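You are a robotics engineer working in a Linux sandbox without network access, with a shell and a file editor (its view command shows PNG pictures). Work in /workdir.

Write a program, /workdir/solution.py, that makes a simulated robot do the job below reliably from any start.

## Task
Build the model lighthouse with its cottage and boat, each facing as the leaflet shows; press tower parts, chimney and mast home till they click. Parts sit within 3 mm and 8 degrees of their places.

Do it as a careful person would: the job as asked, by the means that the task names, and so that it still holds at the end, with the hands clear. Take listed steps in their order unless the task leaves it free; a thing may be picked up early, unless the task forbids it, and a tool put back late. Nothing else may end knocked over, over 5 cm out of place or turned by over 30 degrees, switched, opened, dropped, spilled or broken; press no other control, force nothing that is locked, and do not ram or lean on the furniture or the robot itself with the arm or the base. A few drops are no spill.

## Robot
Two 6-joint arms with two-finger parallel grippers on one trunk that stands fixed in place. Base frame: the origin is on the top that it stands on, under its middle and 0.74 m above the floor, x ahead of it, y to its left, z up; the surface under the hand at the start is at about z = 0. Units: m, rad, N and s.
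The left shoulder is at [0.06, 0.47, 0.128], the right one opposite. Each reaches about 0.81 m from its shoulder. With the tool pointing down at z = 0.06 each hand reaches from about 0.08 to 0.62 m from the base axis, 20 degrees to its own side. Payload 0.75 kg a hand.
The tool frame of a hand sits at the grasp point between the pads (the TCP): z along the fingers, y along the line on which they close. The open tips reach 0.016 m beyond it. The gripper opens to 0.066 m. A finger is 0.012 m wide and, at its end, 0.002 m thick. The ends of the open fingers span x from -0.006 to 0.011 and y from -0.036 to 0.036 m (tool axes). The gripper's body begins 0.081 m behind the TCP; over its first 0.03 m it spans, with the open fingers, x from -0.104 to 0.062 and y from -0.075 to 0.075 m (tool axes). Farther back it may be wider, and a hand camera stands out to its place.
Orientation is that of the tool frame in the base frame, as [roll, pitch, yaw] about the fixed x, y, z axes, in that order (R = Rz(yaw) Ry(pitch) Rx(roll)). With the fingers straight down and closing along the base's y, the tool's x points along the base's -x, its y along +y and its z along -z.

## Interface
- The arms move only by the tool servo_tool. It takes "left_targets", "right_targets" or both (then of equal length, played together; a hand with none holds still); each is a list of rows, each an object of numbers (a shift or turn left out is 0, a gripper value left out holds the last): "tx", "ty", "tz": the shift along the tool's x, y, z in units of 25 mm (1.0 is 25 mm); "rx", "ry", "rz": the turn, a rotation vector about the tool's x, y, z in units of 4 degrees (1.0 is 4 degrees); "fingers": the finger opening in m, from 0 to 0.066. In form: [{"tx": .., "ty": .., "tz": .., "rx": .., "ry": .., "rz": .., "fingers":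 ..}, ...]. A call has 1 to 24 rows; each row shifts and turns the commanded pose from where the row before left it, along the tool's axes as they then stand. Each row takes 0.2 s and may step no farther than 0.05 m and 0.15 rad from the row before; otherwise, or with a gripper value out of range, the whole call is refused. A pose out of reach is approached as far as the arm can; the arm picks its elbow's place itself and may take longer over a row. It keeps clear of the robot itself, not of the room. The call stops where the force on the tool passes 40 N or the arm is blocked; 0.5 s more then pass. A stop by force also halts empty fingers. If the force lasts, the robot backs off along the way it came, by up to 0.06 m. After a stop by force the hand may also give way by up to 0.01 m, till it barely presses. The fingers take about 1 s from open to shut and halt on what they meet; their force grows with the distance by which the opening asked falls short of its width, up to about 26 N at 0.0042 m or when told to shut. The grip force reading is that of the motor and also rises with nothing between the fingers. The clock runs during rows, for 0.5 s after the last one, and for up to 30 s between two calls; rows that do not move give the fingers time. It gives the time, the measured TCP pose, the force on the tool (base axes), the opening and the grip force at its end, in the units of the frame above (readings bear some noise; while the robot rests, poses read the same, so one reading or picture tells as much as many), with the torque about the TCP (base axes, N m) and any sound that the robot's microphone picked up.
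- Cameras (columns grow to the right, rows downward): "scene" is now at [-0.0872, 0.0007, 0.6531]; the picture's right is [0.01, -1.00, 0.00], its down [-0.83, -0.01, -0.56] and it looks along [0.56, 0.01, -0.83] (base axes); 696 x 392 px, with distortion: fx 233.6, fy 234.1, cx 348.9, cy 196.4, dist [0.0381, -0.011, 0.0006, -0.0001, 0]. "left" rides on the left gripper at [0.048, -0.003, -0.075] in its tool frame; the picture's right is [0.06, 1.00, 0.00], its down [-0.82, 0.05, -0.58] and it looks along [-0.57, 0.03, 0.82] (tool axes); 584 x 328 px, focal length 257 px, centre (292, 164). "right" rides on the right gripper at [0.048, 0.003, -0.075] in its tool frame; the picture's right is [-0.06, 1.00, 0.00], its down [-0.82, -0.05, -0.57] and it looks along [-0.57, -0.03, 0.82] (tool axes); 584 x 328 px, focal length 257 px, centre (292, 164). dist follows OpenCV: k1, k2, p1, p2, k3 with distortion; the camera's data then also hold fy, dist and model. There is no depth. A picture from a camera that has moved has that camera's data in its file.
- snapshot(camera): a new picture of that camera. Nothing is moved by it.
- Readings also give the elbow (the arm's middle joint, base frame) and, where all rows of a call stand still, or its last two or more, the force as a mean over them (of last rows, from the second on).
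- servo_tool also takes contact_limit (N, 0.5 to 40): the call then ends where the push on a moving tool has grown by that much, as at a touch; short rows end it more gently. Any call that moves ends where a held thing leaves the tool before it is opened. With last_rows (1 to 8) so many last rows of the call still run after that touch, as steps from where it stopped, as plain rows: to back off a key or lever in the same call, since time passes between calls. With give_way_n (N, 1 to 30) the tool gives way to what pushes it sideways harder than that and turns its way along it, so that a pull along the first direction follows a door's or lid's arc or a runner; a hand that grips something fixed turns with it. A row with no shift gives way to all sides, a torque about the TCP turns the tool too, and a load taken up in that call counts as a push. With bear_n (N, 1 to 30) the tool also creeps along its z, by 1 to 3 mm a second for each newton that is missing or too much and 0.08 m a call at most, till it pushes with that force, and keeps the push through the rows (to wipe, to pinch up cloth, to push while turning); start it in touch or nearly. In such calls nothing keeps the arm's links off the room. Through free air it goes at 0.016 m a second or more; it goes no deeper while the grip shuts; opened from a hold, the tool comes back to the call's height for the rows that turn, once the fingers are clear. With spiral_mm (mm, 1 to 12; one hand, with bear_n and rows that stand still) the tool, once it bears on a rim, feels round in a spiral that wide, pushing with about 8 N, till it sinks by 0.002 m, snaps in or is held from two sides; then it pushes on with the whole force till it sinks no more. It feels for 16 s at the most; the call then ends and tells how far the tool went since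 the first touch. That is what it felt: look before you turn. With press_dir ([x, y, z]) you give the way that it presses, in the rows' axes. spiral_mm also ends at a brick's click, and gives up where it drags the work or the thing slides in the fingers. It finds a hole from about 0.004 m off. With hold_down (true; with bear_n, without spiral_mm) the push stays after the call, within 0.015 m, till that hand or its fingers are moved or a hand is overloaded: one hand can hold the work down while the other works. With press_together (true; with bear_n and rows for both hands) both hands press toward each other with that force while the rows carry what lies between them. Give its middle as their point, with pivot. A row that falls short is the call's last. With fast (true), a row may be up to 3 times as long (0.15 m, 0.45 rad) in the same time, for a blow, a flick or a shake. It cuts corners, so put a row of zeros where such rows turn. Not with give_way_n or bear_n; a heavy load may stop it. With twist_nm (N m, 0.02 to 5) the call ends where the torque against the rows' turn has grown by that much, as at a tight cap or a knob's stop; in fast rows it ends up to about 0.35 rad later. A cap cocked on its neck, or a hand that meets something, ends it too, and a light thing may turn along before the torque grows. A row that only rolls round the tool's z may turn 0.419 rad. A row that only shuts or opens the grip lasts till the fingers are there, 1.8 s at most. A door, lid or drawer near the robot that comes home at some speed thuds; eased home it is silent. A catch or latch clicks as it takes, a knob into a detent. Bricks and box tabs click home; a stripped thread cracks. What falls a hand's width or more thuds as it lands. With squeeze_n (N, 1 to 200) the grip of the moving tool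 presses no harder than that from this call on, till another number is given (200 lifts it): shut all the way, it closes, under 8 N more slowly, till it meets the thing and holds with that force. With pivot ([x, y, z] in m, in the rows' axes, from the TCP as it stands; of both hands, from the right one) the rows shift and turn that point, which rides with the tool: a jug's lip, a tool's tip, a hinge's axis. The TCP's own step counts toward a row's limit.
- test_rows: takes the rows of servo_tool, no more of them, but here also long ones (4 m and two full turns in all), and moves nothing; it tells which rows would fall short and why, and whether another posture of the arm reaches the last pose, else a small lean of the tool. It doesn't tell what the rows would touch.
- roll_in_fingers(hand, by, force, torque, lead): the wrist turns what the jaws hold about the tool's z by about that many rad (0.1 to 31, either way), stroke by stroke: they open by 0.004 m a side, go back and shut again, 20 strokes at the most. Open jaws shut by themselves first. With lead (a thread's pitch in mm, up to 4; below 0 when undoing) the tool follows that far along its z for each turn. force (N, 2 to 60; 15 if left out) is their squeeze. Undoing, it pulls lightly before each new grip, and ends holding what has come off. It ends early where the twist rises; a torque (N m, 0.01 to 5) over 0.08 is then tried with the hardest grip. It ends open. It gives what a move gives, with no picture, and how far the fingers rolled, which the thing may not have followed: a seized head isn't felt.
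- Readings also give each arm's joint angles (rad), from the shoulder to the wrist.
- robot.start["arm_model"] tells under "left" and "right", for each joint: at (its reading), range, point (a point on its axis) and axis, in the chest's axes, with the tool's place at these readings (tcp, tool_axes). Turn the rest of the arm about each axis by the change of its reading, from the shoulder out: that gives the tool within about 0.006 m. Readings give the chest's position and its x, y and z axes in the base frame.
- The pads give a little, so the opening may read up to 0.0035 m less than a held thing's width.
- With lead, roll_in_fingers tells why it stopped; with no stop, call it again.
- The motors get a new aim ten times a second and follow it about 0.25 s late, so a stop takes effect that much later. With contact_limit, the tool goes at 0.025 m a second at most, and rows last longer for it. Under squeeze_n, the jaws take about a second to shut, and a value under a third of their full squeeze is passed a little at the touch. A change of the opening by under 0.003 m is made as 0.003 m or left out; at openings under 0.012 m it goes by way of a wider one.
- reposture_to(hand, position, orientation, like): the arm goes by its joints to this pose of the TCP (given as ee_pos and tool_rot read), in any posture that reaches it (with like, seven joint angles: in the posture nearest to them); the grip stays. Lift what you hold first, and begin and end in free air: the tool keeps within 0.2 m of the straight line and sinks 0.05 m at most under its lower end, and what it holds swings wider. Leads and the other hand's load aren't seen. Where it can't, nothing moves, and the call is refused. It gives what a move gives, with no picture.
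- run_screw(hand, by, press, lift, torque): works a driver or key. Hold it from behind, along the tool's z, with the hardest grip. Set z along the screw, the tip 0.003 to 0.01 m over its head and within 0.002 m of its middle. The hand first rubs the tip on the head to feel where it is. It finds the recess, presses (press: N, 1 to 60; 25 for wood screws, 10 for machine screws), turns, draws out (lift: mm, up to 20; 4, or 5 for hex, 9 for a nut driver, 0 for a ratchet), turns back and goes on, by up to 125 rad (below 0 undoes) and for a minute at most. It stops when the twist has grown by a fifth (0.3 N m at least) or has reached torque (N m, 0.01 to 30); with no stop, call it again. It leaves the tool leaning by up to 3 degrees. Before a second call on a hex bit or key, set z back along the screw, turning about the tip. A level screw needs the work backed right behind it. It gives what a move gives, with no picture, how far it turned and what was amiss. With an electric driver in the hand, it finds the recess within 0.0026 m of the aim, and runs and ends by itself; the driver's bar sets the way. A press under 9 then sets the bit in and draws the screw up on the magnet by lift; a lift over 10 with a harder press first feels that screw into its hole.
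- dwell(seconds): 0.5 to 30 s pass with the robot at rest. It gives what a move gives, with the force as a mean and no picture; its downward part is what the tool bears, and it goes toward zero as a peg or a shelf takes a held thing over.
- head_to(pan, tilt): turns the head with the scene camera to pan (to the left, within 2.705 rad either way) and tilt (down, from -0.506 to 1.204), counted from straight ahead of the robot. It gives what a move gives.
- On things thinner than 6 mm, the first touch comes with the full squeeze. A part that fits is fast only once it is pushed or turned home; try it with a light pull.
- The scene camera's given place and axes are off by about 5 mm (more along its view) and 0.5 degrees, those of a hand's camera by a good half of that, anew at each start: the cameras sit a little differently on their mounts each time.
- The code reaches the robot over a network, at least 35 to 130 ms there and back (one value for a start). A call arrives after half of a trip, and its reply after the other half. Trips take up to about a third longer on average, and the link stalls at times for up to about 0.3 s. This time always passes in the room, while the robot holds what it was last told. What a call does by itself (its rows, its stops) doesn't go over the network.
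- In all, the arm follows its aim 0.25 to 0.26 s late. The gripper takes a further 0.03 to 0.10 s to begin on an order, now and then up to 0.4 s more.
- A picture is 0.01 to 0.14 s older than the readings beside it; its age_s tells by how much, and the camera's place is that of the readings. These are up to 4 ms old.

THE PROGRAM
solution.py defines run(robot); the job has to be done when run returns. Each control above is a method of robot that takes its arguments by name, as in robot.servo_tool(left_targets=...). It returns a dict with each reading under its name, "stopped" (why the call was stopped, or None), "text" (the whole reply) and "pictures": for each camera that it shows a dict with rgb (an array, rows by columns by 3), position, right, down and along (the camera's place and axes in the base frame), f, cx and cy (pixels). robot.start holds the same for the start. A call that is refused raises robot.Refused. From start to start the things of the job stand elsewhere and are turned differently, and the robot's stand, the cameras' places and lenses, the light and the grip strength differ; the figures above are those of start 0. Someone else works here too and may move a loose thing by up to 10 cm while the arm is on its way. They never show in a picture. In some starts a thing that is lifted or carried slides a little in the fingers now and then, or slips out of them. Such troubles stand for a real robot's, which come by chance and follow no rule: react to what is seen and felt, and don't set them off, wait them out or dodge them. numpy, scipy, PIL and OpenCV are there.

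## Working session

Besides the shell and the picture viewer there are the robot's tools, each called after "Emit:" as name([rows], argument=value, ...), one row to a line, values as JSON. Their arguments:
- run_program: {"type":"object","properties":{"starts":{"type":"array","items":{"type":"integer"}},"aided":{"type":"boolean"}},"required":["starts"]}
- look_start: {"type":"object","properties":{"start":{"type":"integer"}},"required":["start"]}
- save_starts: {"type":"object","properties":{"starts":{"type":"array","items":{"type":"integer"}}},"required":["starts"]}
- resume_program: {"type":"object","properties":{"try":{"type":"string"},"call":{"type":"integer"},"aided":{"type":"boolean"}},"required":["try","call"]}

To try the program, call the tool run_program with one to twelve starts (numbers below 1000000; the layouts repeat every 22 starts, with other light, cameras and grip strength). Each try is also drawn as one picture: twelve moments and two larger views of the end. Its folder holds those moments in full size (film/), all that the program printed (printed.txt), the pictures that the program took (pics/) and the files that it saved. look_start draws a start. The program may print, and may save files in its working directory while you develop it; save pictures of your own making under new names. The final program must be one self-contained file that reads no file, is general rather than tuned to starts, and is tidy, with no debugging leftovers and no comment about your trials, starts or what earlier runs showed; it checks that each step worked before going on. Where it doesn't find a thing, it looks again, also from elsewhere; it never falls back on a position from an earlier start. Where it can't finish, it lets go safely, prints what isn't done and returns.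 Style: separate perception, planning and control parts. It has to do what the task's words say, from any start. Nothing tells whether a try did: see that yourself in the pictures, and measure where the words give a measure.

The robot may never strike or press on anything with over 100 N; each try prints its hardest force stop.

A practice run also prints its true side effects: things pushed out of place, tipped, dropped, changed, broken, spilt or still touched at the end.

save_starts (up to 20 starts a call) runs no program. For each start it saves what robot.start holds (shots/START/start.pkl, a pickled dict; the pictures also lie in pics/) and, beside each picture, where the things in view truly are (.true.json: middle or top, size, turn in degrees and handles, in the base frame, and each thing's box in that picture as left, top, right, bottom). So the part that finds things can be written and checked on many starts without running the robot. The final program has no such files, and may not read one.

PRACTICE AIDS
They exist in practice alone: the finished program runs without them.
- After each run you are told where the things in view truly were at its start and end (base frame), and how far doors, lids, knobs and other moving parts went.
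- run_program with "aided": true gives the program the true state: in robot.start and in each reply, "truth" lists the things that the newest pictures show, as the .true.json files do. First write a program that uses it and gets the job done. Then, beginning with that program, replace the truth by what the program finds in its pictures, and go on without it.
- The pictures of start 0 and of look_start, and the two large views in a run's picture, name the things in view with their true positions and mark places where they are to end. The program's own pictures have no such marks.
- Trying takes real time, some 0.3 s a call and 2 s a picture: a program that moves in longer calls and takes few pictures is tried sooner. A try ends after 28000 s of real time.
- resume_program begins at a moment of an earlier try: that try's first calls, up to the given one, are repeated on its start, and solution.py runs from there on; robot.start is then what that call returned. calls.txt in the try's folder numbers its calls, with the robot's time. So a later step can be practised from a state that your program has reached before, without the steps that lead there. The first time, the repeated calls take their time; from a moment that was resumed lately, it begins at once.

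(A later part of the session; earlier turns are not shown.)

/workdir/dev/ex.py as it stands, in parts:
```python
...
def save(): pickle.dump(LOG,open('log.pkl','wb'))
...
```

Emit:
run_program(starts=[210,211,212,213,214,215,216,217,218,219,220,221])

```text
start 210: the program ran to its end; ended at 1640 s after 1223 calls; force stops 0; side effects: none; picture: runs/063_start210/film.png
truly, at the start (base frame, m): model island middle [0.52, -0.01, 0.02], turned 90.0 degrees; model beacon middle [0.608, -0.278, 0.02], turned 91.0 degrees; model cottage middle [0.391, 0.053, 0.018], turned 119.0 degrees; cottage roof middle [0.485, 0.338, 0.023], turned 0.0 degrees; model fishing boat middle [0.634, 0.29, 0.018], turned -91.0 degrees; wheelhouse middle [0.421, 0.331, 0.014], turned 77.0 degrees; tower foot middle [0.412, -0.208, 0.028], turned 76.0 degrees; wide red tower ring middle [0.509, -0.362, 0.026], turned 91.0 degrees; wide white tower ring middle [0.602, -0.201, 0.026], turned 91.0 degrees; narrow red tower ring middle [0.503, -0.277, 0.026], turned 91.0 degrees; narrow white tower ring middle [0.609, -0.356, 0.026], turned 91.0 degrees; tower gallery middle [0.409, -0.363, 0.015], turned 91.0 degrees; lantern glass middle [0.408, -0.283, 0.023], turned 91.0 degrees; lantern dome middle [0.507, -0.197, 0.024], turned 91.0 degrees; model chimney middle [0.517, 0.22, 0.011], turned 81.0 degrees; model mast middle [0.64, 0.21, 0.036], turned 90.0 degrees
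truly, at the end (base frame, m): model island middle [0.52, -0.01, 0.02], turned 90.0 degrees; model cottage middle [0.485, 0.016, 0.047], turned 90.0 degrees; cottage roof middle [0.485, 0.017, 0.077], turned 90.0 degrees; model fishing boat middle [0.563, 0.054, 0.03], turned 89.0 degrees; wheelhouse middle [0.563, 0.035, 0.044], turned -91.0 degrees; tower foot middle [0.502, -0.076, 0.054], turned 90.0 degrees; wide red tower ring middle [0.502, -0.076, 0.09], turned 141.0 degrees; wide white tower ring middle [0.502, -0.076, 0.124], turned 101.0 degrees; narrow red tower ring middle [0.502, -0.076, 0.158], turned 143.0 degrees; narrow white tower ring middle [0.502, -0.076, 0.192], turned 91.0 degrees; tower gallery middle [0.502, -0.076, 0.215], turned 170.0 degrees; lantern glass middle [0.502, -0.076, 0.238], turned 163.0 degrees; lantern dome middle [0.502, -0.076, 0.27], turned 140.0 degrees; model chimney middle [0.485, 0.034, 0.095], turned -178.0 degrees; model mast middle [0.563, 0.067, 0.066], turned 69.0 degrees; blue t-shirt middle [0.301, -0.555, 0.039], its own corners (two of the hem, then the upper outer ends) [[0.297, -0.478, 0.007], [0.328, -0.561, 0.002], [0.201, -0.575, 0.001], [0.373, -0.499, 0.003]], the middle of its top edge [0.226, -0.616, 0.007], 15% lying open
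The model is built.

start 211: the program ran to its end; ended at 2267 s after 1618 calls; force stops 0; side effects: none; picture: runs/063_start211/film.png
truly, at the start (base frame, m): model island middle [0.503, 0.001, 0.02], turned -18.0 degrees; model beacon middle [0.631, -0.28, 0.02], turned 90.0 degrees; model cottage middle [0.577, 0.206, 0.022], turned 106.0 degrees; cottage roof middle [0.442, 0.284, 0.023], turned 57.0 degrees; model fishing boat middle [0.58, 0.369, 0.018], turned -112.0 degrees; wheelhouse middle [0.611, 0.294, 0.014], turned -166.0 degrees; tower foot middle [0.436, -0.208, 0.028], turned 75.0 degrees; wide red tower ring middle [0.532, -0.363, 0.026], turned 90.0 degrees; wide white tower ring middle [0.626, -0.203, 0.026], turned 90.0 degrees; narrow red tower ring middle [0.526, -0.278, 0.026], turned 90.0 degrees; narrow white tower ring middle [0.632, -0.358, 0.026], turned 90.0 degrees; tower gallery middle [0.432, -0.363, 0.015], turned 90.0 degrees; lantern glass middle [0.432, -0.283, 0.023], turned 90.0 degrees; lantern dome middle [0.531, -0.198, 0.024], turned 90.0 degrees; model chimney middle [0.667, 0.156, 0.011], turned 6.0 degrees; model mast middle [0.64, 0.21, 0.036], turned 90.0 degrees
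truly, at the end (base frame, m): model island middle [0.503, 0.001, 0.02], turned -18.0 degrees; model cottage middle [0.538, 0.026, 0.047], turned -18.0 degrees; cottage roof middle [0.537, 0.026, 0.077], turned -17.0 degrees; model fishing boat middle [0.55, -0.06, 0.03], turned -18.0 degrees; wheelhouse middle [0.532, -0.054, 0.044], turned 72.0 degrees; tower foot middle [0.446, 0.038, 0.054], turned -18.0 degrees; wide red tower ring middle [0.446, 0.038, 0.09], turned 52.0 degrees; wide white tower ring middle [0.446, 0.039, 0.124], turned 82.0 degrees; narrow red tower ring middle [0.446, 0.039, 0.158], turned 72.0 degrees; narrow white tower ring middle [0.446, 0.039, 0.192], turned 95.0 degrees; tower gallery middle [0.446, 0.039, 0.215], turned 34.0 degrees; lantern glass middle [0.446, 0.039, 0.238], turned 10.0 degrees; lantern dome middle [0.446, 0.039, 0.27], turned 21.0 degrees; model mast middle [0.562, -0.064, 0.066], turned 2.0 degrees; blue t-shirt middle [0.301, -0.555, 0.039], its own corners (two of the hem, then the upper outer ends) [[0.297, -0.478, 0.007], [0.328, -0.561, 0.002], [0.201, -0.575, 0.001], [0.373, -0.499, 0.003]], the middle of its top edge [0.226, -0.616, 0.007], 15% lying open; first lighthouse tray middle [0.531, -0.284, 0.007], turned 90.0 degrees
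The model is built.

start 212: the program ran to its end; ended at 1620 s after 1227 calls; force stops 0; side effects: none; picture: runs/063_start212/film.png
truly, at the start (base frame, m): model island middle [0.524, -0.015, 0.02], turned 94.0 degrees; model beacon middle [0.653, -0.303, 0.02], turned 88.0 degrees; model cottage middle [0.589, 0.212, 0.022], turned 4.0 degrees; cottage roof middle [0.453, 0.317, 0.023], turned -113.0 degrees; model fishing boat middle [0.614, 0.359, 0.018], turned -67.0 degrees; wheelhouse middle [0.511, 0.345, 0.014], turned 9.0 degrees; tower foot middle [0.46, -0.226, 0.028], turned 73.0 degrees; wide red tower ring middle [0.55, -0.383, 0.026], turned 88.0 degrees; wide white tower ring middle [0.65, -0.226, 0.026], turned 88.0 degrees; narrow red tower ring middle [0.548, -0.298, 0.026], turned 88.0 degrees; narrow white tower ring middle [0.651, -0.381, 0.026], turned 88.0 degrees; tower gallery middle [0.45, -0.38, 0.015], turned 88.0 degrees; lantern glass middle [0.453, -0.3, 0.023], turned 88.0 degrees; lantern dome middle [0.555, -0.218, 0.024], turned 88.0 degrees; model chimney middle [0.393, 0.067, 0.007], turned 26.0 degrees; model mast middle [0.65, 0.215, 0.036], turned 92.0 degrees
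truly, at the end (base frame, m): model island middle [0.523, -0.015, 0.02], turned 94.0 degrees; model cottage middle [0.488, 0.008, 0.047], turned 94.0 degrees; cottage roof middle [0.488, 0.008, 0.077], turned 94.0 degrees; model fishing boat middle [0.562, 0.052, 0.03], turned 94.0 degrees; wheelhouse middle [0.563, 0.033, 0.044], turned 4.0 degrees; tower foot middle [0.51, -0.082, 0.054], turned 95.0 degrees; wide red tower ring middle [0.51, -0.082, 0.09], turned 101.0 degrees; wide white tower ring middle [0.51, -0.082, 0.124], turned 119.0 degrees; narrow red tower ring middle [0.51, -0.082, 0.158], turned 81.0 degrees; narrow white tower ring middle [0.51, -0.082, 0.192], turned 73.0 degrees; tower gallery middle [0.51, -0.082, 0.216], turned 60.0 degrees; lantern glass middle [0.51, -0.082, 0.238], turned 58.0 degrees; lantern dome middle [0.51, -0.082, 0.27], turned 66.0 degrees; model chimney middle [0.487, 0.025, 0.095], turned 172.0 degrees; model mast middle [0.561, 0.065, 0.066], turned 75.0 degrees; blue t-shirt middle [0.301, -0.555, 0.039], its own corners (two of the hem, then the upper outer ends) [[0.297, -0.478, 0.007], [0.328, -0.561, 0.002], [0.201, -0.575, 0.001], [0.373, -0.499, 0.003]], the middle of its top edge [0.226, -0.616, 0.007], 15% lying open
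Trying again: the narrow white ring isn't where it was
The model is built.

start 213: the program ran to its end; ended at 1773 s after 1392 calls; force stops 0; side effects: none; picture: runs/063_start213/film.png
truly, at the start (base frame, m): model island middle [0.57, -0.06, 0.02], turned 90.0 degrees; model beacon middle [0.685, -0.344, 0.02], turned 87.0 degrees; model cottage middle [0.462, 0.169, 0.022], turned -70.0 degrees; cottage roof middle [0.471, 0.312, 0.023], turned -34.0 degrees; model fishing boat middle [0.574, 0.209, 0.018], turned -177.0 degrees; wheelhouse middle [0.492, 0.232, 0.014], turned -112.0 degrees; tower foot middle [0.495, -0.261, 0.028], turned 72.0 degrees; wide red tower ring middle [0.581, -0.421, 0.026], turned 87.0 degrees; wide white tower ring middle [0.685, -0.267, 0.026], turned 87.0 degrees; narrow red tower ring middle [0.581, -0.336, 0.026], turned 87.0 degrees; narrow white tower ring middle [0.681, -0.422, 0.026], turned 87.0 degrees; tower gallery middle [0.481, -0.416, 0.015], turned 87.0 degrees; lantern glass middle [0.486, -0.336, 0.023], turned 87.0 degrees; lantern dome middle [0.59, -0.257, 0.024], turned 87.0 degrees; model chimney middle [0.562, 0.079, 0.007], turned -42.0 degrees; model mast middle [0.69, 0.16, 0.036], turned 90.0 degrees
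truly, at the end (base frame, m): model island middle [0.57, -0.06, 0.02], turned 90.0 degrees; model cottage middle [0.536, -0.035, 0.047], turned 90.0 degrees; cottage roof middle [0.535, -0.035, 0.077], turned 90.0 degrees; model fishing boat middle [0.613, 0.004, 0.03], turned 91.0 degrees; wheelhouse middle [0.613, -0.015, 0.044], turned -179.0 degrees; tower foot middle [0.552, -0.126, 0.054], turned 91.0 degrees; wide red tower ring middle [0.552, -0.126, 0.09], turned 141.0 degrees; wide white tower ring middle [0.552, -0.126, 0.124], turned 97.0 degrees; narrow red tower ring middle [0.552, -0.126, 0.158], turned 115.0 degrees; narrow white tower ring middle [0.552, -0.126, 0.192], turned 115.0 degrees; tower gallery middle [0.552, -0.126, 0.215], turned 177.0 degrees; lantern glass middle [0.552, -0.126, 0.238], turned 176.0 degrees; lantern dome middle [0.552, -0.126, 0.27], turned 132.0 degrees; model chimney middle [0.535, -0.018, 0.095], turned 152.0 degrees; model mast middle [0.613, 0.017, 0.066], turned 64.0 degrees; blue t-shirt middle [0.351, -0.605, 0.039], its own corners (two of the hem, then the upper outer ends) [[0.347, -0.528, 0.007], [0.378, -0.611, 0.002], [0.251, -0.625, 0.001], [0.423, -0.549, 0.003]], the middle of its top edge [0.276, -0.666, 0.007], 15% lying open
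Trying again: the right arm can't reach so far
The model is built.

start 214: the program ran to its end; ended at 1837 s after 1343 calls; force stops 0; side effects: none; picture: runs/063_start214/film.png
truly, at the start (base frame, m): model island middle [0.495, -0.056, 0.02], turned 96.0 degrees; model beacon middle [0.63, -0.332, 0.02], turned 90.0 degrees; model cottage middle [0.699, 0.042, 0.018], turned 138.0 degrees; cottage roof middle [0.496, 0.327, 0.023], turned 45.0 degrees; model fishing boat middle [0.575, 0.308, 0.018], turned -72.0 degrees; wheelhouse middle [0.476, 0.181, 0.014], turned 96.0 degrees; tower foot middle [0.435, -0.26, 0.028], turned 75.0 degrees; wide red tower ring middle [0.53, -0.415, 0.026], turned 90.0 degrees; wide white tower ring middle [0.625, -0.255, 0.026], turned 90.0 degrees; narrow red tower ring middle [0.525, -0.33, 0.026], turned 90.0 degrees; narrow white tower ring middle [0.63, -0.41, 0.026], turned 90.0 degrees; tower gallery middle [0.43, -0.415, 0.015], turned 90.0 degrees; lantern glass middle [0.43, -0.335, 0.023], turned 90.0 degrees; lantern dome middle [0.53, -0.25, 0.024], turned 90.0 degrees; model chimney middle [0.46, 0.14, 0.011], turned 97.0 degrees; model mast middle [0.64, 0.16, 0.036], turned 90.0 degrees
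truly, at the end (base frame, m): model island middle [0.495, -0.056, 0.02], turned 96.0 degrees; model cottage middle [0.458, -0.034, 0.047], turned 97.0 degrees; cottage roof middle [0.458, -0.033, 0.077], turned 97.0 degrees; model fishing boat middle [0.53, 0.013, 0.03], turned 96.0 degrees; wheelhouse middle [0.532, -0.006, 0.044], turned 96.0 degrees; tower foot middle [0.484, -0.124, 0.054], turned 97.0 degrees; wide red tower ring middle [0.484, -0.124, 0.09], turned 127.0 degrees; wide white tower ring middle [0.484, -0.124, 0.124], turned 108.0 degrees; narrow red tower ring middle [0.484, -0.124, 0.158], turned 108.0 degrees; narrow white tower ring middle [0.484, -0.124, 0.193], turned 126.0 degrees; tower gallery middle [0.484, -0.124, 0.216], turned 166.0 degrees; lantern glass middle [0.484, -0.124, 0.238], turned 155.0 degrees; lantern dome middle [0.484, -0.124, 0.27], turned 135.0 degrees; model chimney middle [0.456, -0.017, 0.095], turned 127.0 degrees; model mast middle [0.529, 0.026, 0.066], turned 65.0 degrees; blue t-shirt middle [0.301, -0.605, 0.039], its own corners (two of the hem, then the upper outer ends) [[0.297, -0.528, 0.007], [0.328, -0.611, 0.002], [0.201, -0.625, 0.001], [0.373, -0.549, 0.003]], the middle of its top edge [0.226, -0.666, 0.007], 15% lying open
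Trying again: the narrow red ring isn't where it was
The model is built.

start 215: the program ran to its end; ended at 2136 s after 1454 calls; force stops 0; side effects: none; picture: runs/063_start215/film.png
truly, at the start (base frame, m): model island middle [0.44, -0.046, 0.02], turned -93.0 degrees; model cottage middle [0.586, 0.141, 0.022], turned 66.0 degrees; cottage roof middle [0.428, 0.242, 0.023], turned -14.0 degrees; model fishing boat middle [0.521, 0.246, 0.018], turned -80.0 degrees; wheelhouse middle [0.554, 0.313, 0.014], turned 141.0 degrees; tower foot middle [0.44, -0.313, 0.028], turned 76.0 degrees; wide red tower ring middle [0.537, -0.467, 0.026], turned 91.0 degrees; wide white tower ring middle [0.63, -0.306, 0.026], turned 91.0 degrees; narrow red tower ring middle [0.531, -0.382, 0.026], turned 91.0 degrees; narrow white tower ring middle [0.637, -0.461, 0.026], turned 91.0 degrees; tower gallery middle [0.437, -0.468, 0.015], turned 91.0 degrees; lantern glass middle [0.436, -0.388, 0.023], turned 91.0 degrees; lantern dome middle [0.535, -0.302, 0.024], turned 91.0 degrees; model chimney middle [0.669, 0.037, 0.007], turned -3.0 degrees; model mast middle [0.64, 0.16, 0.036], turned 90.0 degrees; lighthouse leaflet middle [0.205, -0.01, 0.133], turned 101.0 degrees
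truly, at the end (base frame, m): model island middle [0.44, -0.046, 0.02], turned -93.0 degrees; model cottage middle [0.473, -0.074, 0.047], turned -93.0 degrees; cottage roof middle [0.473, -0.074, 0.077], turned -93.0 degrees; model fishing boat middle [0.393, -0.107, 0.03], turned -93.0 degrees; wheelhouse middle [0.394, -0.089, 0.044], turned 177.0 degrees; tower foot middle [0.462, 0.018, 0.054], turned -93.0 degrees; wide red tower ring middle [0.462, 0.018, 0.09], turned -172.0 degrees; wide white tower ring middle [0.462, 0.018, 0.124], turned 138.0 degrees; narrow red tower ring middle [0.462, 0.018, 0.158], turned 165.0 degrees; narrow white tower ring middle [0.462, 0.018, 0.192], turned 170.0 degrees; tower gallery middle [0.462, 0.018, 0.215], turned -161.0 degrees; lantern glass middle [0.462, 0.018, 0.238], turned 15.0 degrees; lantern dome middle [0.462, 0.018, 0.27], turned -154.0 degrees; model chimney middle [0.472, -0.091, 0.095], turned 180.0 degrees; model mast middle [0.393, -0.12, 0.066], turned 36.0 degrees; blue t-shirt middle [0.301, -0.605, 0.039], its own corners (two of the hem, then the upper outer ends) [[0.297, -0.528, 0.007], [0.328, -0.611, 0.002], [0.201, -0.625, 0.001], [0.373, -0.549, 0.003]], the middle of its top edge [0.226, -0.666, 0.007], 15% lying open
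The model is built.

start 216: the program ran to its end; ended at 2230 s after 1674 calls; force stops 0; side effects: none; picture: runs/063_start216/film.png
truly, at the start (base frame, m): model island middle [0.507, 0.039, 0.02], turned 159.0 degrees; model beacon middle [0.605, -0.237, 0.02], turned 88.0 degrees; model cottage middle [0.453, 0.261, 0.022], turned 100.0 degrees; cottage roof middle [0.556, 0.428, 0.023], turned 12.0 degrees; model fishing boat middle [0.568, 0.349, 0.018], turned 5.0 degrees; wheelhouse middle [0.514, 0.291, 0.014], turned -65.0 degrees; tower foot middle [0.413, -0.159, 0.028], turned 73.0 degrees; wide red tower ring middle [0.503, -0.317, 0.026], turned 88.0 degrees; wide white tower ring middle [0.603, -0.16, 0.026], turned 88.0 degrees; narrow red tower ring middle [0.5, -0.232, 0.026], turned 88.0 degrees; narrow white tower ring middle [0.603, -0.315, 0.026], turned 88.0 degrees; tower gallery middle [0.403, -0.314, 0.015], turned 88.0 degrees; lantern glass middle [0.405, -0.234, 0.023], turned 88.0 degrees; lantern dome middle [0.508, -0.152, 0.024], turned 88.0 degrees; model chimney middle [0.486, 0.185, 0.006], turned -102.0 degrees; model mast middle [0.648, 0.261, 0.036], turned 90.0 degrees
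truly, at the end (base frame, m): model island middle [0.507, 0.038, 0.02], turned 159.0 degrees; model cottage middle [0.47, 0.017, 0.047], turned 158.0 degrees; cottage roof middle [0.47, 0.017, 0.077], turned 158.0 degrees; model fishing boat middle [0.463, 0.102, 0.03], turned 159.0 degrees; wheelhouse middle [0.481, 0.095, 0.044], turned -111.0 degrees; tower foot middle [0.562, -0.002, 0.054], turned 159.0 degrees; wide red tower ring middle [0.562, -0.002, 0.09], turned 36.0 degrees; wide white tower ring middle [0.562, -0.002, 0.124], turned 127.0 degrees; narrow red tower ring middle [0.562, -0.002, 0.158], turned 18.0 degrees; narrow white tower ring middle [0.562, -0.002, 0.192], turned 38.0 degrees; tower gallery middle [0.562, -0.002, 0.216], turned 3.0 degrees; lantern glass middle [0.562, -0.002, 0.238], turned -3.0 degrees; lantern dome middle [0.562, -0.002, 0.27], turned 17.0 degrees; model chimney middle [0.454, 0.024, 0.095], turned -177.0 degrees; model mast middle [0.451, 0.106, 0.066], turned 70.0 degrees; blue t-shirt middle [0.301, -0.505, 0.039], its own corners (two of the hem, then the upper outer ends) [[0.297, -0.428, 0.007], [0.328, -0.511, 0.002], [0.201, -0.525, 0.001], [0.373, -0.449, 0.003]], the middle of its top edge [0.226, -0.566, 0.007], 15% lying open
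Trying again: the wide white ring isn't where it was
Trying again: something is in the way of the right hand
Trying again: the gallery doesn't go onto its peg
The model is built.

start 217: the program ran to its end; ended at 1730 s after 1322 calls; force stops 0; side effects: none; picture: runs/063_start217/film.png
truly, at the start (base frame, m): model island middle [0.521, -0.018, 0.02], turned 82.0 degrees; model beacon middle [0.629, -0.297, 0.02], turned 93.0 degrees; model cottage middle [0.445, 0.21, 0.022], turned 100.0 degrees; cottage roof middle [0.524, 0.265, 0.023], turned 0.0 degrees; model fishing boat middle [0.596, 0.369, 0.018], turned -30.0 degrees; wheelhouse middle [0.67, 0.264, 0.014], turned -148.0 degrees; tower foot middle [0.43, -0.237, 0.028], turned 78.0 degrees; wide red tower ring middle [0.534, -0.386, 0.026], turned 93.0 degrees; wide white tower ring middle [0.62, -0.221, 0.026], turned 93.0 degrees; narrow red tower ring middle [0.524, -0.302, 0.026], turned 93.0 degrees; narrow white tower ring middle [0.634, -0.375, 0.026], turned 93.0 degrees; tower gallery middle [0.434, -0.392, 0.015], turned 93.0 degrees; lantern glass middle [0.43, -0.312, 0.023], turned 93.0 degrees; lantern dome middle [0.525, -0.221, 0.024], turned 93.0 degrees; model chimney middle [0.705, 0.1, 0.007], turned 149.0 degrees; model mast middle [0.64, 0.21, 0.036], turned 90.0 degrees
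truly, at the end (base frame, m): model island middle [0.521, -0.017, 0.02], turned 82.0 degrees; model cottage middle [0.491, 0.013, 0.047], turned 82.0 degrees; cottage roof middle [0.491, 0.014, 0.077], turned 82.0 degrees; model fishing boat middle [0.573, 0.04, 0.03], turned 81.0 degrees; wheelhouse middle [0.57, 0.022, 0.044], turned 171.0 degrees; tower foot middle [0.494, -0.08, 0.054], turned 82.0 degrees; wide red tower ring middle [0.494, -0.08, 0.09], turned 112.0 degrees; wide white tower ring middle [0.494, -0.08, 0.125], turned 106.0 degrees; narrow red tower ring middle [0.494, -0.08, 0.159], turned 136.0 degrees; narrow white tower ring middle [0.494, -0.08, 0.193], turned 121.0 degrees; tower gallery middle [0.494, -0.08, 0.216], turned 174.0 degrees; lantern glass middle [0.494, -0.08, 0.238], turned 139.0 degrees; lantern dome middle [0.494, -0.08, 0.27], turned 132.0 degrees; model chimney middle [0.493, 0.031, 0.095], turned -159.0 degrees; model mast middle [0.575, 0.053, 0.066], turned 80.0 degrees; blue t-shirt middle [0.301, -0.555, 0.039], its own corners (two of the hem, then the upper outer ends) [[0.297, -0.478, 0.007], [0.328, -0.561, 0.002], [0.201, -0.575, 0.001], [0.373, -0.499, 0.003]], the middle of its top edge [0.226, -0.616, 0.007], 15% lying open
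The model is built.

start 218: the program ran to its end; ended at 2402 s after 1509 calls; force stops 0; side effects: none; picture: runs/063_start218/film.png
truly, at the start (base frame, m): model island middle [0.526, -0.002, 0.02], turned 12.0 degrees; model beacon middle [0.666, -0.266, 0.02], turned 92.0 degrees; model cottage middle [0.42, 0.143, 0.018], turned -27.0 degrees; cottage roof middle [0.544, 0.372, 0.023], turned 144.0 degrees; model fishing boat middle [0.632, 0.427, 0.018], turned -138.0 degrees; wheelhouse middle [0.587, 0.302, 0.014], turned 167.0 degrees; tower foot middle [0.47, -0.199, 0.028], turned 77.0 degrees; wide red tower ring middle [0.569, -0.352, 0.026], turned 92.0 degrees; wide white tower ring middle [0.659, -0.189, 0.026], turned 92.0 degrees; narrow red tower ring middle [0.561, -0.267, 0.026], turned 92.0 degrees; narrow white tower ring middle [0.668, -0.344, 0.026], turned 92.0 degrees; tower gallery middle [0.469, -0.354, 0.015], turned 92.0 degrees; lantern glass middle [0.467, -0.274, 0.023], turned 92.0 degrees; lantern dome middle [0.564, -0.187, 0.024], turned 92.0 degrees; model chimney middle [0.571, 0.161, 0.007], turned 46.0 degrees; model mast middle [0.64, 0.26, 0.036], turned 90.0 degrees
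truly, at the end (base frame, m): model island middle [0.526, -0.002, 0.02], turned 12.0 degrees; model cottage middle [0.543, 0.037, 0.047], turned 12.0 degrees; cottage roof middle [0.543, 0.037, 0.077], turned 12.0 degrees; model fishing boat middle [0.597, -0.031, 0.03], turned 12.0 degrees; wheelhouse middle [0.578, -0.035, 0.044], turned -168.0 degrees; tower foot middle [0.457, 0.001, 0.054], turned 12.0 degrees; wide red tower ring middle [0.457, 0.001, 0.09], turned 104.0 degrees; wide white tower ring middle [0.457, 0.001, 0.124], turned 112.0 degrees; narrow red tower ring middle [0.457, 0.001, 0.158], turned 82.0 degrees; narrow white tower ring middle [0.457, 0.001, 0.192], turned 102.0 degrees; tower gallery middle [0.457, 0.001, 0.215], turned 35.0 degrees; lantern glass middle [0.457, 0.001, 0.238], turned 37.0 degrees; lantern dome middle [0.457, 0.001, 0.27], turned 76.0 degrees; model chimney middle [0.56, 0.04, 0.095], turned 108.0 degrees; model mast middle [0.61, -0.028, 0.066], turned 24.0 degrees; blue t-shirt middle [0.301, -0.505, 0.039], its own corners (two of the hem, then the upper outer ends) [[0.297, -0.428, 0.007], [0.328, -0.511, 0.002], [0.201, -0.525, 0.001], [0.373, -0.449, 0.003]], the middle of its top edge [0.226, -0.566, 0.007], 15% lying open
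Trying again: stopped in row 2 (right hand): the held thing left the tool; the commanded pose is now the measured one
The model is built.

start 219: the program ran to its end; ended at 1720 s after 1264 calls; force stops 0; side effects: none; picture: runs/063_start219/film.png
truly, at the start (base frame, m): model island middle [0.494, 0.003, 0.02], turned 94.0 degrees; model beacon middle [0.617, -0.303, 0.02], turned 90.0 degrees; model cottage middle [0.653, 0.105, 0.018], turned -36.0 degrees; cottage roof middle [0.479, 0.379, 0.023], turned -86.0 degrees; model fishing boat middle [0.57, 0.362, 0.018], turned 106.0 degrees; wheelhouse middle [0.586, 0.286, 0.014], turned -7.0 degrees; tower foot middle [0.421, -0.232, 0.028], turned 75.0 degrees; wide red tower ring middle [0.517, -0.386, 0.026], turned 90.0 degrees; wide white tower ring middle [0.611, -0.226, 0.026], turned 90.0 degrees; narrow red tower ring middle [0.512, -0.301, 0.026], turned 90.0 degrees; narrow white tower ring middle [0.617, -0.381, 0.026], turned 90.0 degrees; tower gallery middle [0.417, -0.387, 0.015], turned 90.0 degrees; lantern glass middle [0.417, -0.307, 0.023], turned 90.0 degrees; lantern dome middle [0.516, -0.221, 0.024], turned 90.0 degrees; model chimney middle [0.678, 0.037, 0.007], turned -176.0 degrees; model mast middle [0.642, 0.218, 0.036], turned 90.0 degrees
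truly, at the end (base frame, m): model island middle [0.494, 0.003, 0.02], turned 94.0 degrees; model cottage middle [0.459, 0.027, 0.047], turned 93.0 degrees; cottage roof middle [0.459, 0.027, 0.077], turned 93.0 degrees; model fishing boat middle [0.533, 0.07, 0.03], turned 94.0 degrees; wheelhouse middle [0.534, 0.051, 0.044], turned 4.0 degrees; tower foot middle [0.48, -0.064, 0.054], turned 94.0 degrees; wide red tower ring middle [0.48, -0.064, 0.09], turned 123.0 degrees; wide white tower ring middle [0.48, -0.064, 0.124], turned 115.0 degrees; narrow red tower ring middle [0.48, -0.064, 0.158], turned 93.0 degrees; narrow white tower ring middle [0.48, -0.064, 0.192], turned 135.0 degrees; tower gallery middle [0.48, -0.064, 0.215], turned 173.0 degrees; lantern glass middle [0.48, -0.064, 0.238], turned 44.0 degrees; lantern dome middle [0.48, -0.064, 0.27], turned 64.0 degrees; model chimney middle [0.458, 0.044, 0.095], turned 128.0 degrees; model mast middle [0.532, 0.082, 0.066], turned 87.0 degrees; blue t-shirt middle [0.301, -0.555, 0.039], its own corners (two of the hem, then the upper outer ends) [[0.297, -0.478, 0.007], [0.328, -0.561, 0.002], [0.201, -0.575, 0.001], [0.373, -0.499, 0.003]], the middle of its top edge [0.226, -0.616, 0.007], 15% lying open
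The model is built.

start 220: the program ran to its end; ended at 1419 s after 1144 calls; force stops 0; side effects: none; picture: runs/063_start220/film.png
truly, at the start (base frame, m): model island middle [0.52, -0.01, 0.02], turned 90.0 degrees; model beacon middle [0.637, -0.3, 0.02], turned 91.0 degrees; model cottage middle [0.396, 0.059, 0.018], turned -36.0 degrees; cottage roof middle [0.422, 0.295, 0.023], turned -12.0 degrees; model fishing boat middle [0.528, 0.366, 0.018], turned -128.0 degrees; wheelhouse middle [0.603, 0.241, 0.014], turned -98.0 degrees; tower foot middle [0.441, -0.23, 0.028], turned 76.0 degrees; wide red tower ring middle [0.538, -0.384, 0.026], turned 91.0 degrees; wide white tower ring middle [0.631, -0.223, 0.026], turned 91.0 degrees; narrow red tower ring middle [0.532, -0.299, 0.026], turned 91.0 degrees; narrow white tower ring middle [0.638, -0.378, 0.026], turned 91.0 degrees; tower gallery middle [0.438, -0.385, 0.015], turned 91.0 degrees; lantern glass middle [0.437, -0.305, 0.023], turned 91.0 degrees; lantern dome middle [0.536, -0.219, 0.024], turned 91.0 degrees; model chimney middle [0.684, 0.086, 0.007], turned -141.0 degrees; model mast middle [0.627, 0.204, 0.036], turned 89.0 degrees
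truly, at the end (base frame, m): model island middle [0.52, -0.01, 0.02], turned 90.0 degrees; model cottage middle [0.485, 0.016, 0.047], turned 90.0 degrees; cottage roof middle [0.485, 0.017, 0.077], turned 90.0 degrees; model fishing boat middle [0.562, 0.054, 0.03], turned 90.0 degrees; wheelhouse middle [0.562, 0.036, 0.044], turned -90.0 degrees; tower foot middle [0.502, -0.076, 0.054], turned 89.0 degrees; wide red tower ring middle [0.502, -0.076, 0.09], turned 131.0 degrees; wide white tower ring middle [0.502, -0.076, 0.124], turned 111.0 degrees; narrow red tower ring middle [0.502, -0.076, 0.158], turned 92.0 degrees; narrow white tower ring middle [0.502, -0.076, 0.192], turned 111.0 degrees; tower gallery middle [0.502, -0.076, 0.216], turned 70.0 degrees; lantern glass middle [0.502, -0.076, 0.239], turned 41.0 degrees; lantern dome middle [0.502, -0.076, 0.271], turned 74.0 degrees; model chimney middle [0.485, 0.034, 0.095], turned -176.0 degrees; model mast middle [0.562, 0.067, 0.066], turned 69.0 degrees; blue t-shirt middle [0.301, -0.555, 0.039], its own corners (two of the hem, then the upper outer ends) [[0.297, -0.478, 0.007], [0.328, -0.561, 0.002], [0.201, -0.575, 0.001], [0.373, -0.499, 0.003]], the middle of its top edge [0.226, -0.616, 0.007], 15% lying open
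The model is built.

start 221: the program ran to its end; ended at 1890 s after 1344 calls; force stops 0; side effects: none; picture: runs/063_start221/film.png
truly, at the start (base frame, m): model island middle [0.506, 0.002, 0.02], turned 94.0 degrees; model beacon middle [0.651, -0.278, 0.02], turned 97.0 degrees; model cottage middle [0.587, 0.195, 0.022], turned -168.0 degrees; cottage roof middle [0.493, 0.344, 0.023], turned 55.0 degrees; model fishing boat middle [0.576, 0.365, 0.018], turned 53.0 degrees; wheelhouse middle [0.635, 0.374, 0.014], turned 168.0 degrees; tower foot middle [0.448, -0.23, 0.028], turned 82.0 degrees; wide red tower ring middle [0.561, -0.372, 0.026], turned 97.0 degrees; wide white tower ring middle [0.636, -0.202, 0.026], turned 97.0 degrees; narrow red tower ring middle [0.546, -0.288, 0.026], turned 97.0 degrees; narrow white tower ring middle [0.66, -0.355, 0.026], turned 97.0 degrees; tower gallery middle [0.462, -0.384, 0.015], turned 97.0 degrees; lantern glass middle [0.452, -0.305, 0.023], turned 97.0 degrees; lantern dome middle [0.541, -0.208, 0.024], turned 97.0 degrees; model chimney middle [0.393, 0.086, 0.007], turned 103.0 degrees; model mast middle [0.64, 0.21, 0.036], turned 90.0 degrees
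truly, at the end (base frame, m): model island middle [0.511, -0.028, 0.02], turned 94.0 degrees; model cottage middle [0.475, -0.005, 0.047], turned 94.0 degrees; cottage roof middle [0.474, -0.005, 0.077], turned 94.0 degrees; model fishing boat middle [0.549, 0.039, 0.03], turned 94.0 degrees; wheelhouse middle [0.55, 0.02, 0.044], turned 94.0 degrees; tower foot middle [0.498, -0.095, 0.054], turned 95.0 degrees; wide red tower ring middle [0.498, -0.095, 0.09], turned 130.0 degrees; wide white tower ring middle [0.498, -0.095, 0.124], turned 121.0 degrees; narrow red tower ring middle [0.498, -0.095, 0.158], turned 120.0 degrees; narrow white tower ring middle [0.498, -0.095, 0.193], turned 131.0 degrees; tower gallery middle [0.498, -0.095, 0.216], turned 92.0 degrees; lantern glass middle [0.498, -0.095, 0.238], turned 82.0 degrees; lantern dome middle [0.498, -0.095, 0.27], turned 82.0 degrees; model chimney middle [0.473, 0.012, 0.095], turned 113.0 degrees; model mast middle [0.548, 0.052, 0.066], turned 73.0 degrees; blue t-shirt middle [0.301, -0.555, 0.039], its own corners (two of the hem, then the upper outer ends) [[0.297, -0.478, 0.007], [0.328, -0.561, 0.002], [0.201, -0.575, 0.001], [0.373, -0.499, 0.003]], the middle of its top edge [0.226, -0.616, 0.007], 15% lying open
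Trying again: the island isn't where it was
The model is built.
```

View /workdir/runs/063_start211/film.png

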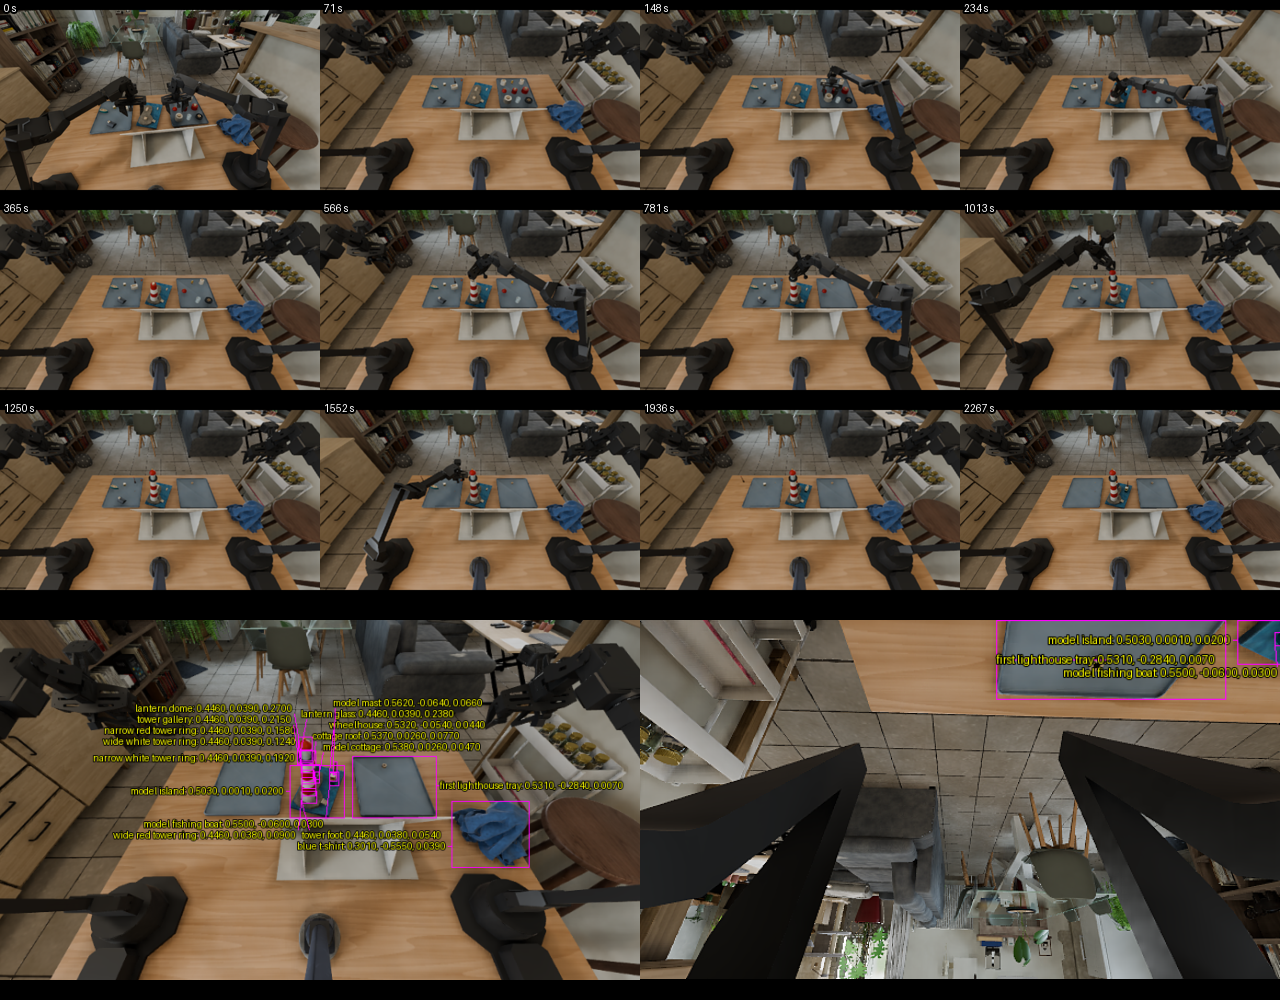

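```bash
cd /workdir && ls runs/063_start211 runs/063_start211/film && for s in 210 211 212 213 214 215 216 217 218 219 220 221; do echo $s $(grep -ci "snap\b" runs/063_start$s/calls.txt) $(grep -ci "pop" runs/063_start$s/calls.txt) $(grep -ci "thud" runs/063_start$s/calls.txt); done; head -5 runs/063_start211/calls.txt; cat runs/063_start218/printed.txt | tail -5 | cut -c1-300
```

```text
runs/063_start211:
calls.txt
film
film.png
pics
printed.txt
solution.py

runs/063_start211/film:
00_0s.png
01_71s.png
02_148s.png
03_234s.png
04_365s.png
05_566s.png
06_781s.png
07_1013s.png
08_1250s.png
09_1552s.png
10_1936s.png
11_2267s.png
210 0 0 0
211 0 0 0
212 0 0 0
213 0 0 0
214 0 0 0
215 0 0 0
216 0 0 0
217 0 0 0
218 0 0 0
219 0 0 0
220 0 0 0
221 0 0 0
1 0.8 s reposture_to
2 1.6 s reposture_to
3 2.8 s head_to
4 2.8 s snapshot
5 23.2 s servo_tool
Trying again: stopped in row 2 (right hand): the held thing left the tool; the commanded pose is now the measured one
The model is built.
```

```bash
cd /workdir && ls runs/063_start211/pics | grep png | wc -l; ls runs/063_start211/pics | grep png | tail -40 | tr '\n' ' '; grep -n -i "beacon" solution.py | head -20
```

```text
262
749_right.png 759_right.png 764_left.png 768_left.png 771_left.png 775_left.png 781_left.png 802_right.png 805_right.png 809_right.png 814_right.png 823_right.png 826_right.png 831_right.png 834_right.png 838_right.png 848_right.png 854_left.png 858_left.png 862_left.png 866_left.png 871_left.png 894_left.png 898_left.png 901_left.png 906_left.png 911_left.png 919_left.png 923_left.png 950_right.png 953_right.png 958_right.png 961_right.png 965_right.png 970_right.png 979_right.png 982_right.png 987_right.png 990_right.png 994_right.png 306:    beacon = [lathe([(0, 0), (2.7, 0), (3.65, 1.5), (3.65, 7.5), (7.45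, 7.5), (7.45, 20.1), (4.9, 24.1), (0, 25.8)], "yellow", count=24)]
318:        Kind("beacon", Mesh(beacon), [drum(3, 0, 8), drum(7.5, 8, 26)], True, "gallery", (0, 0, 14.2), 6.2, False,
1948:    """The resting poses in which a piece can be left; the beacon stands upright only in its holder."""
```

```bash
cd /workdir && python3 - <<'E'
import os,re
from PIL import Image, ImageDraw
d='runs/063_start211/pics'
fs=sorted([f for f in os.listdir(d) if f.endswith('.png')],key=lambda f:int(f.split('_')[0]))
hand=[f for f in fs if 'scene' not in f]
print(hand[-60:])
sel=hand[-60::5]
W,H=584,328
im=Image.new('RGB',(W*3,H*4))
for i,f in enumerate(sel):
    p=Image.open(os.path.join(d,f)).convert('RGB'); ImageDraw.Draw(p).text((4,4),f,fill=(255,255,0))
    im.paste(p,((i%3)*W,(i//3)*H))
im.save('/tmp/h211.jpg',quality=90)
E
```

```text
['1288_left.png', '1292_left.png', '1297_left.png', '1301_left.png', '1305_left.png', '1321_left.png', '1326_left.png', '1329_left.png', '1333_left.png', '1338_left.png', '1346_left.png', '1351_left.png', '1377_right.png', '1383_right.png', '1386_right.png', '1390_right.png', '1395_right.png', '1405_right.png', '1409_right.png', '1414_right.png', '1418_right.png', '1423_right.png', '1438_right.png', '1441_right.png', '1448_left.png', '1451_left.png', '1455_left.png', '1460_left.png', '1471_left.png', '1475_left.png', '1502_right.png', '1507_right.png', '1510_right.png', '1514_right.png', '1519_right.png', '1529_right.png', '1532_right.png', '1537_right.png', '1540_right.png', '1546_right.png', '1560_right.png', '1563_right.png', '1569_left.png', '1572_left.png', '1576_left.png', '1581_left.png', '1589_left.png', '1595_left.png', '1621_right.png', '1625_right.png', '1628_right.png', '1632_right.png', '1637_right.png', '1645_right.png', '1648_right.png',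 '1653_right.png', '1657_right.png', '1659_right.png', '1676_right.png', '1679_right.png']
```

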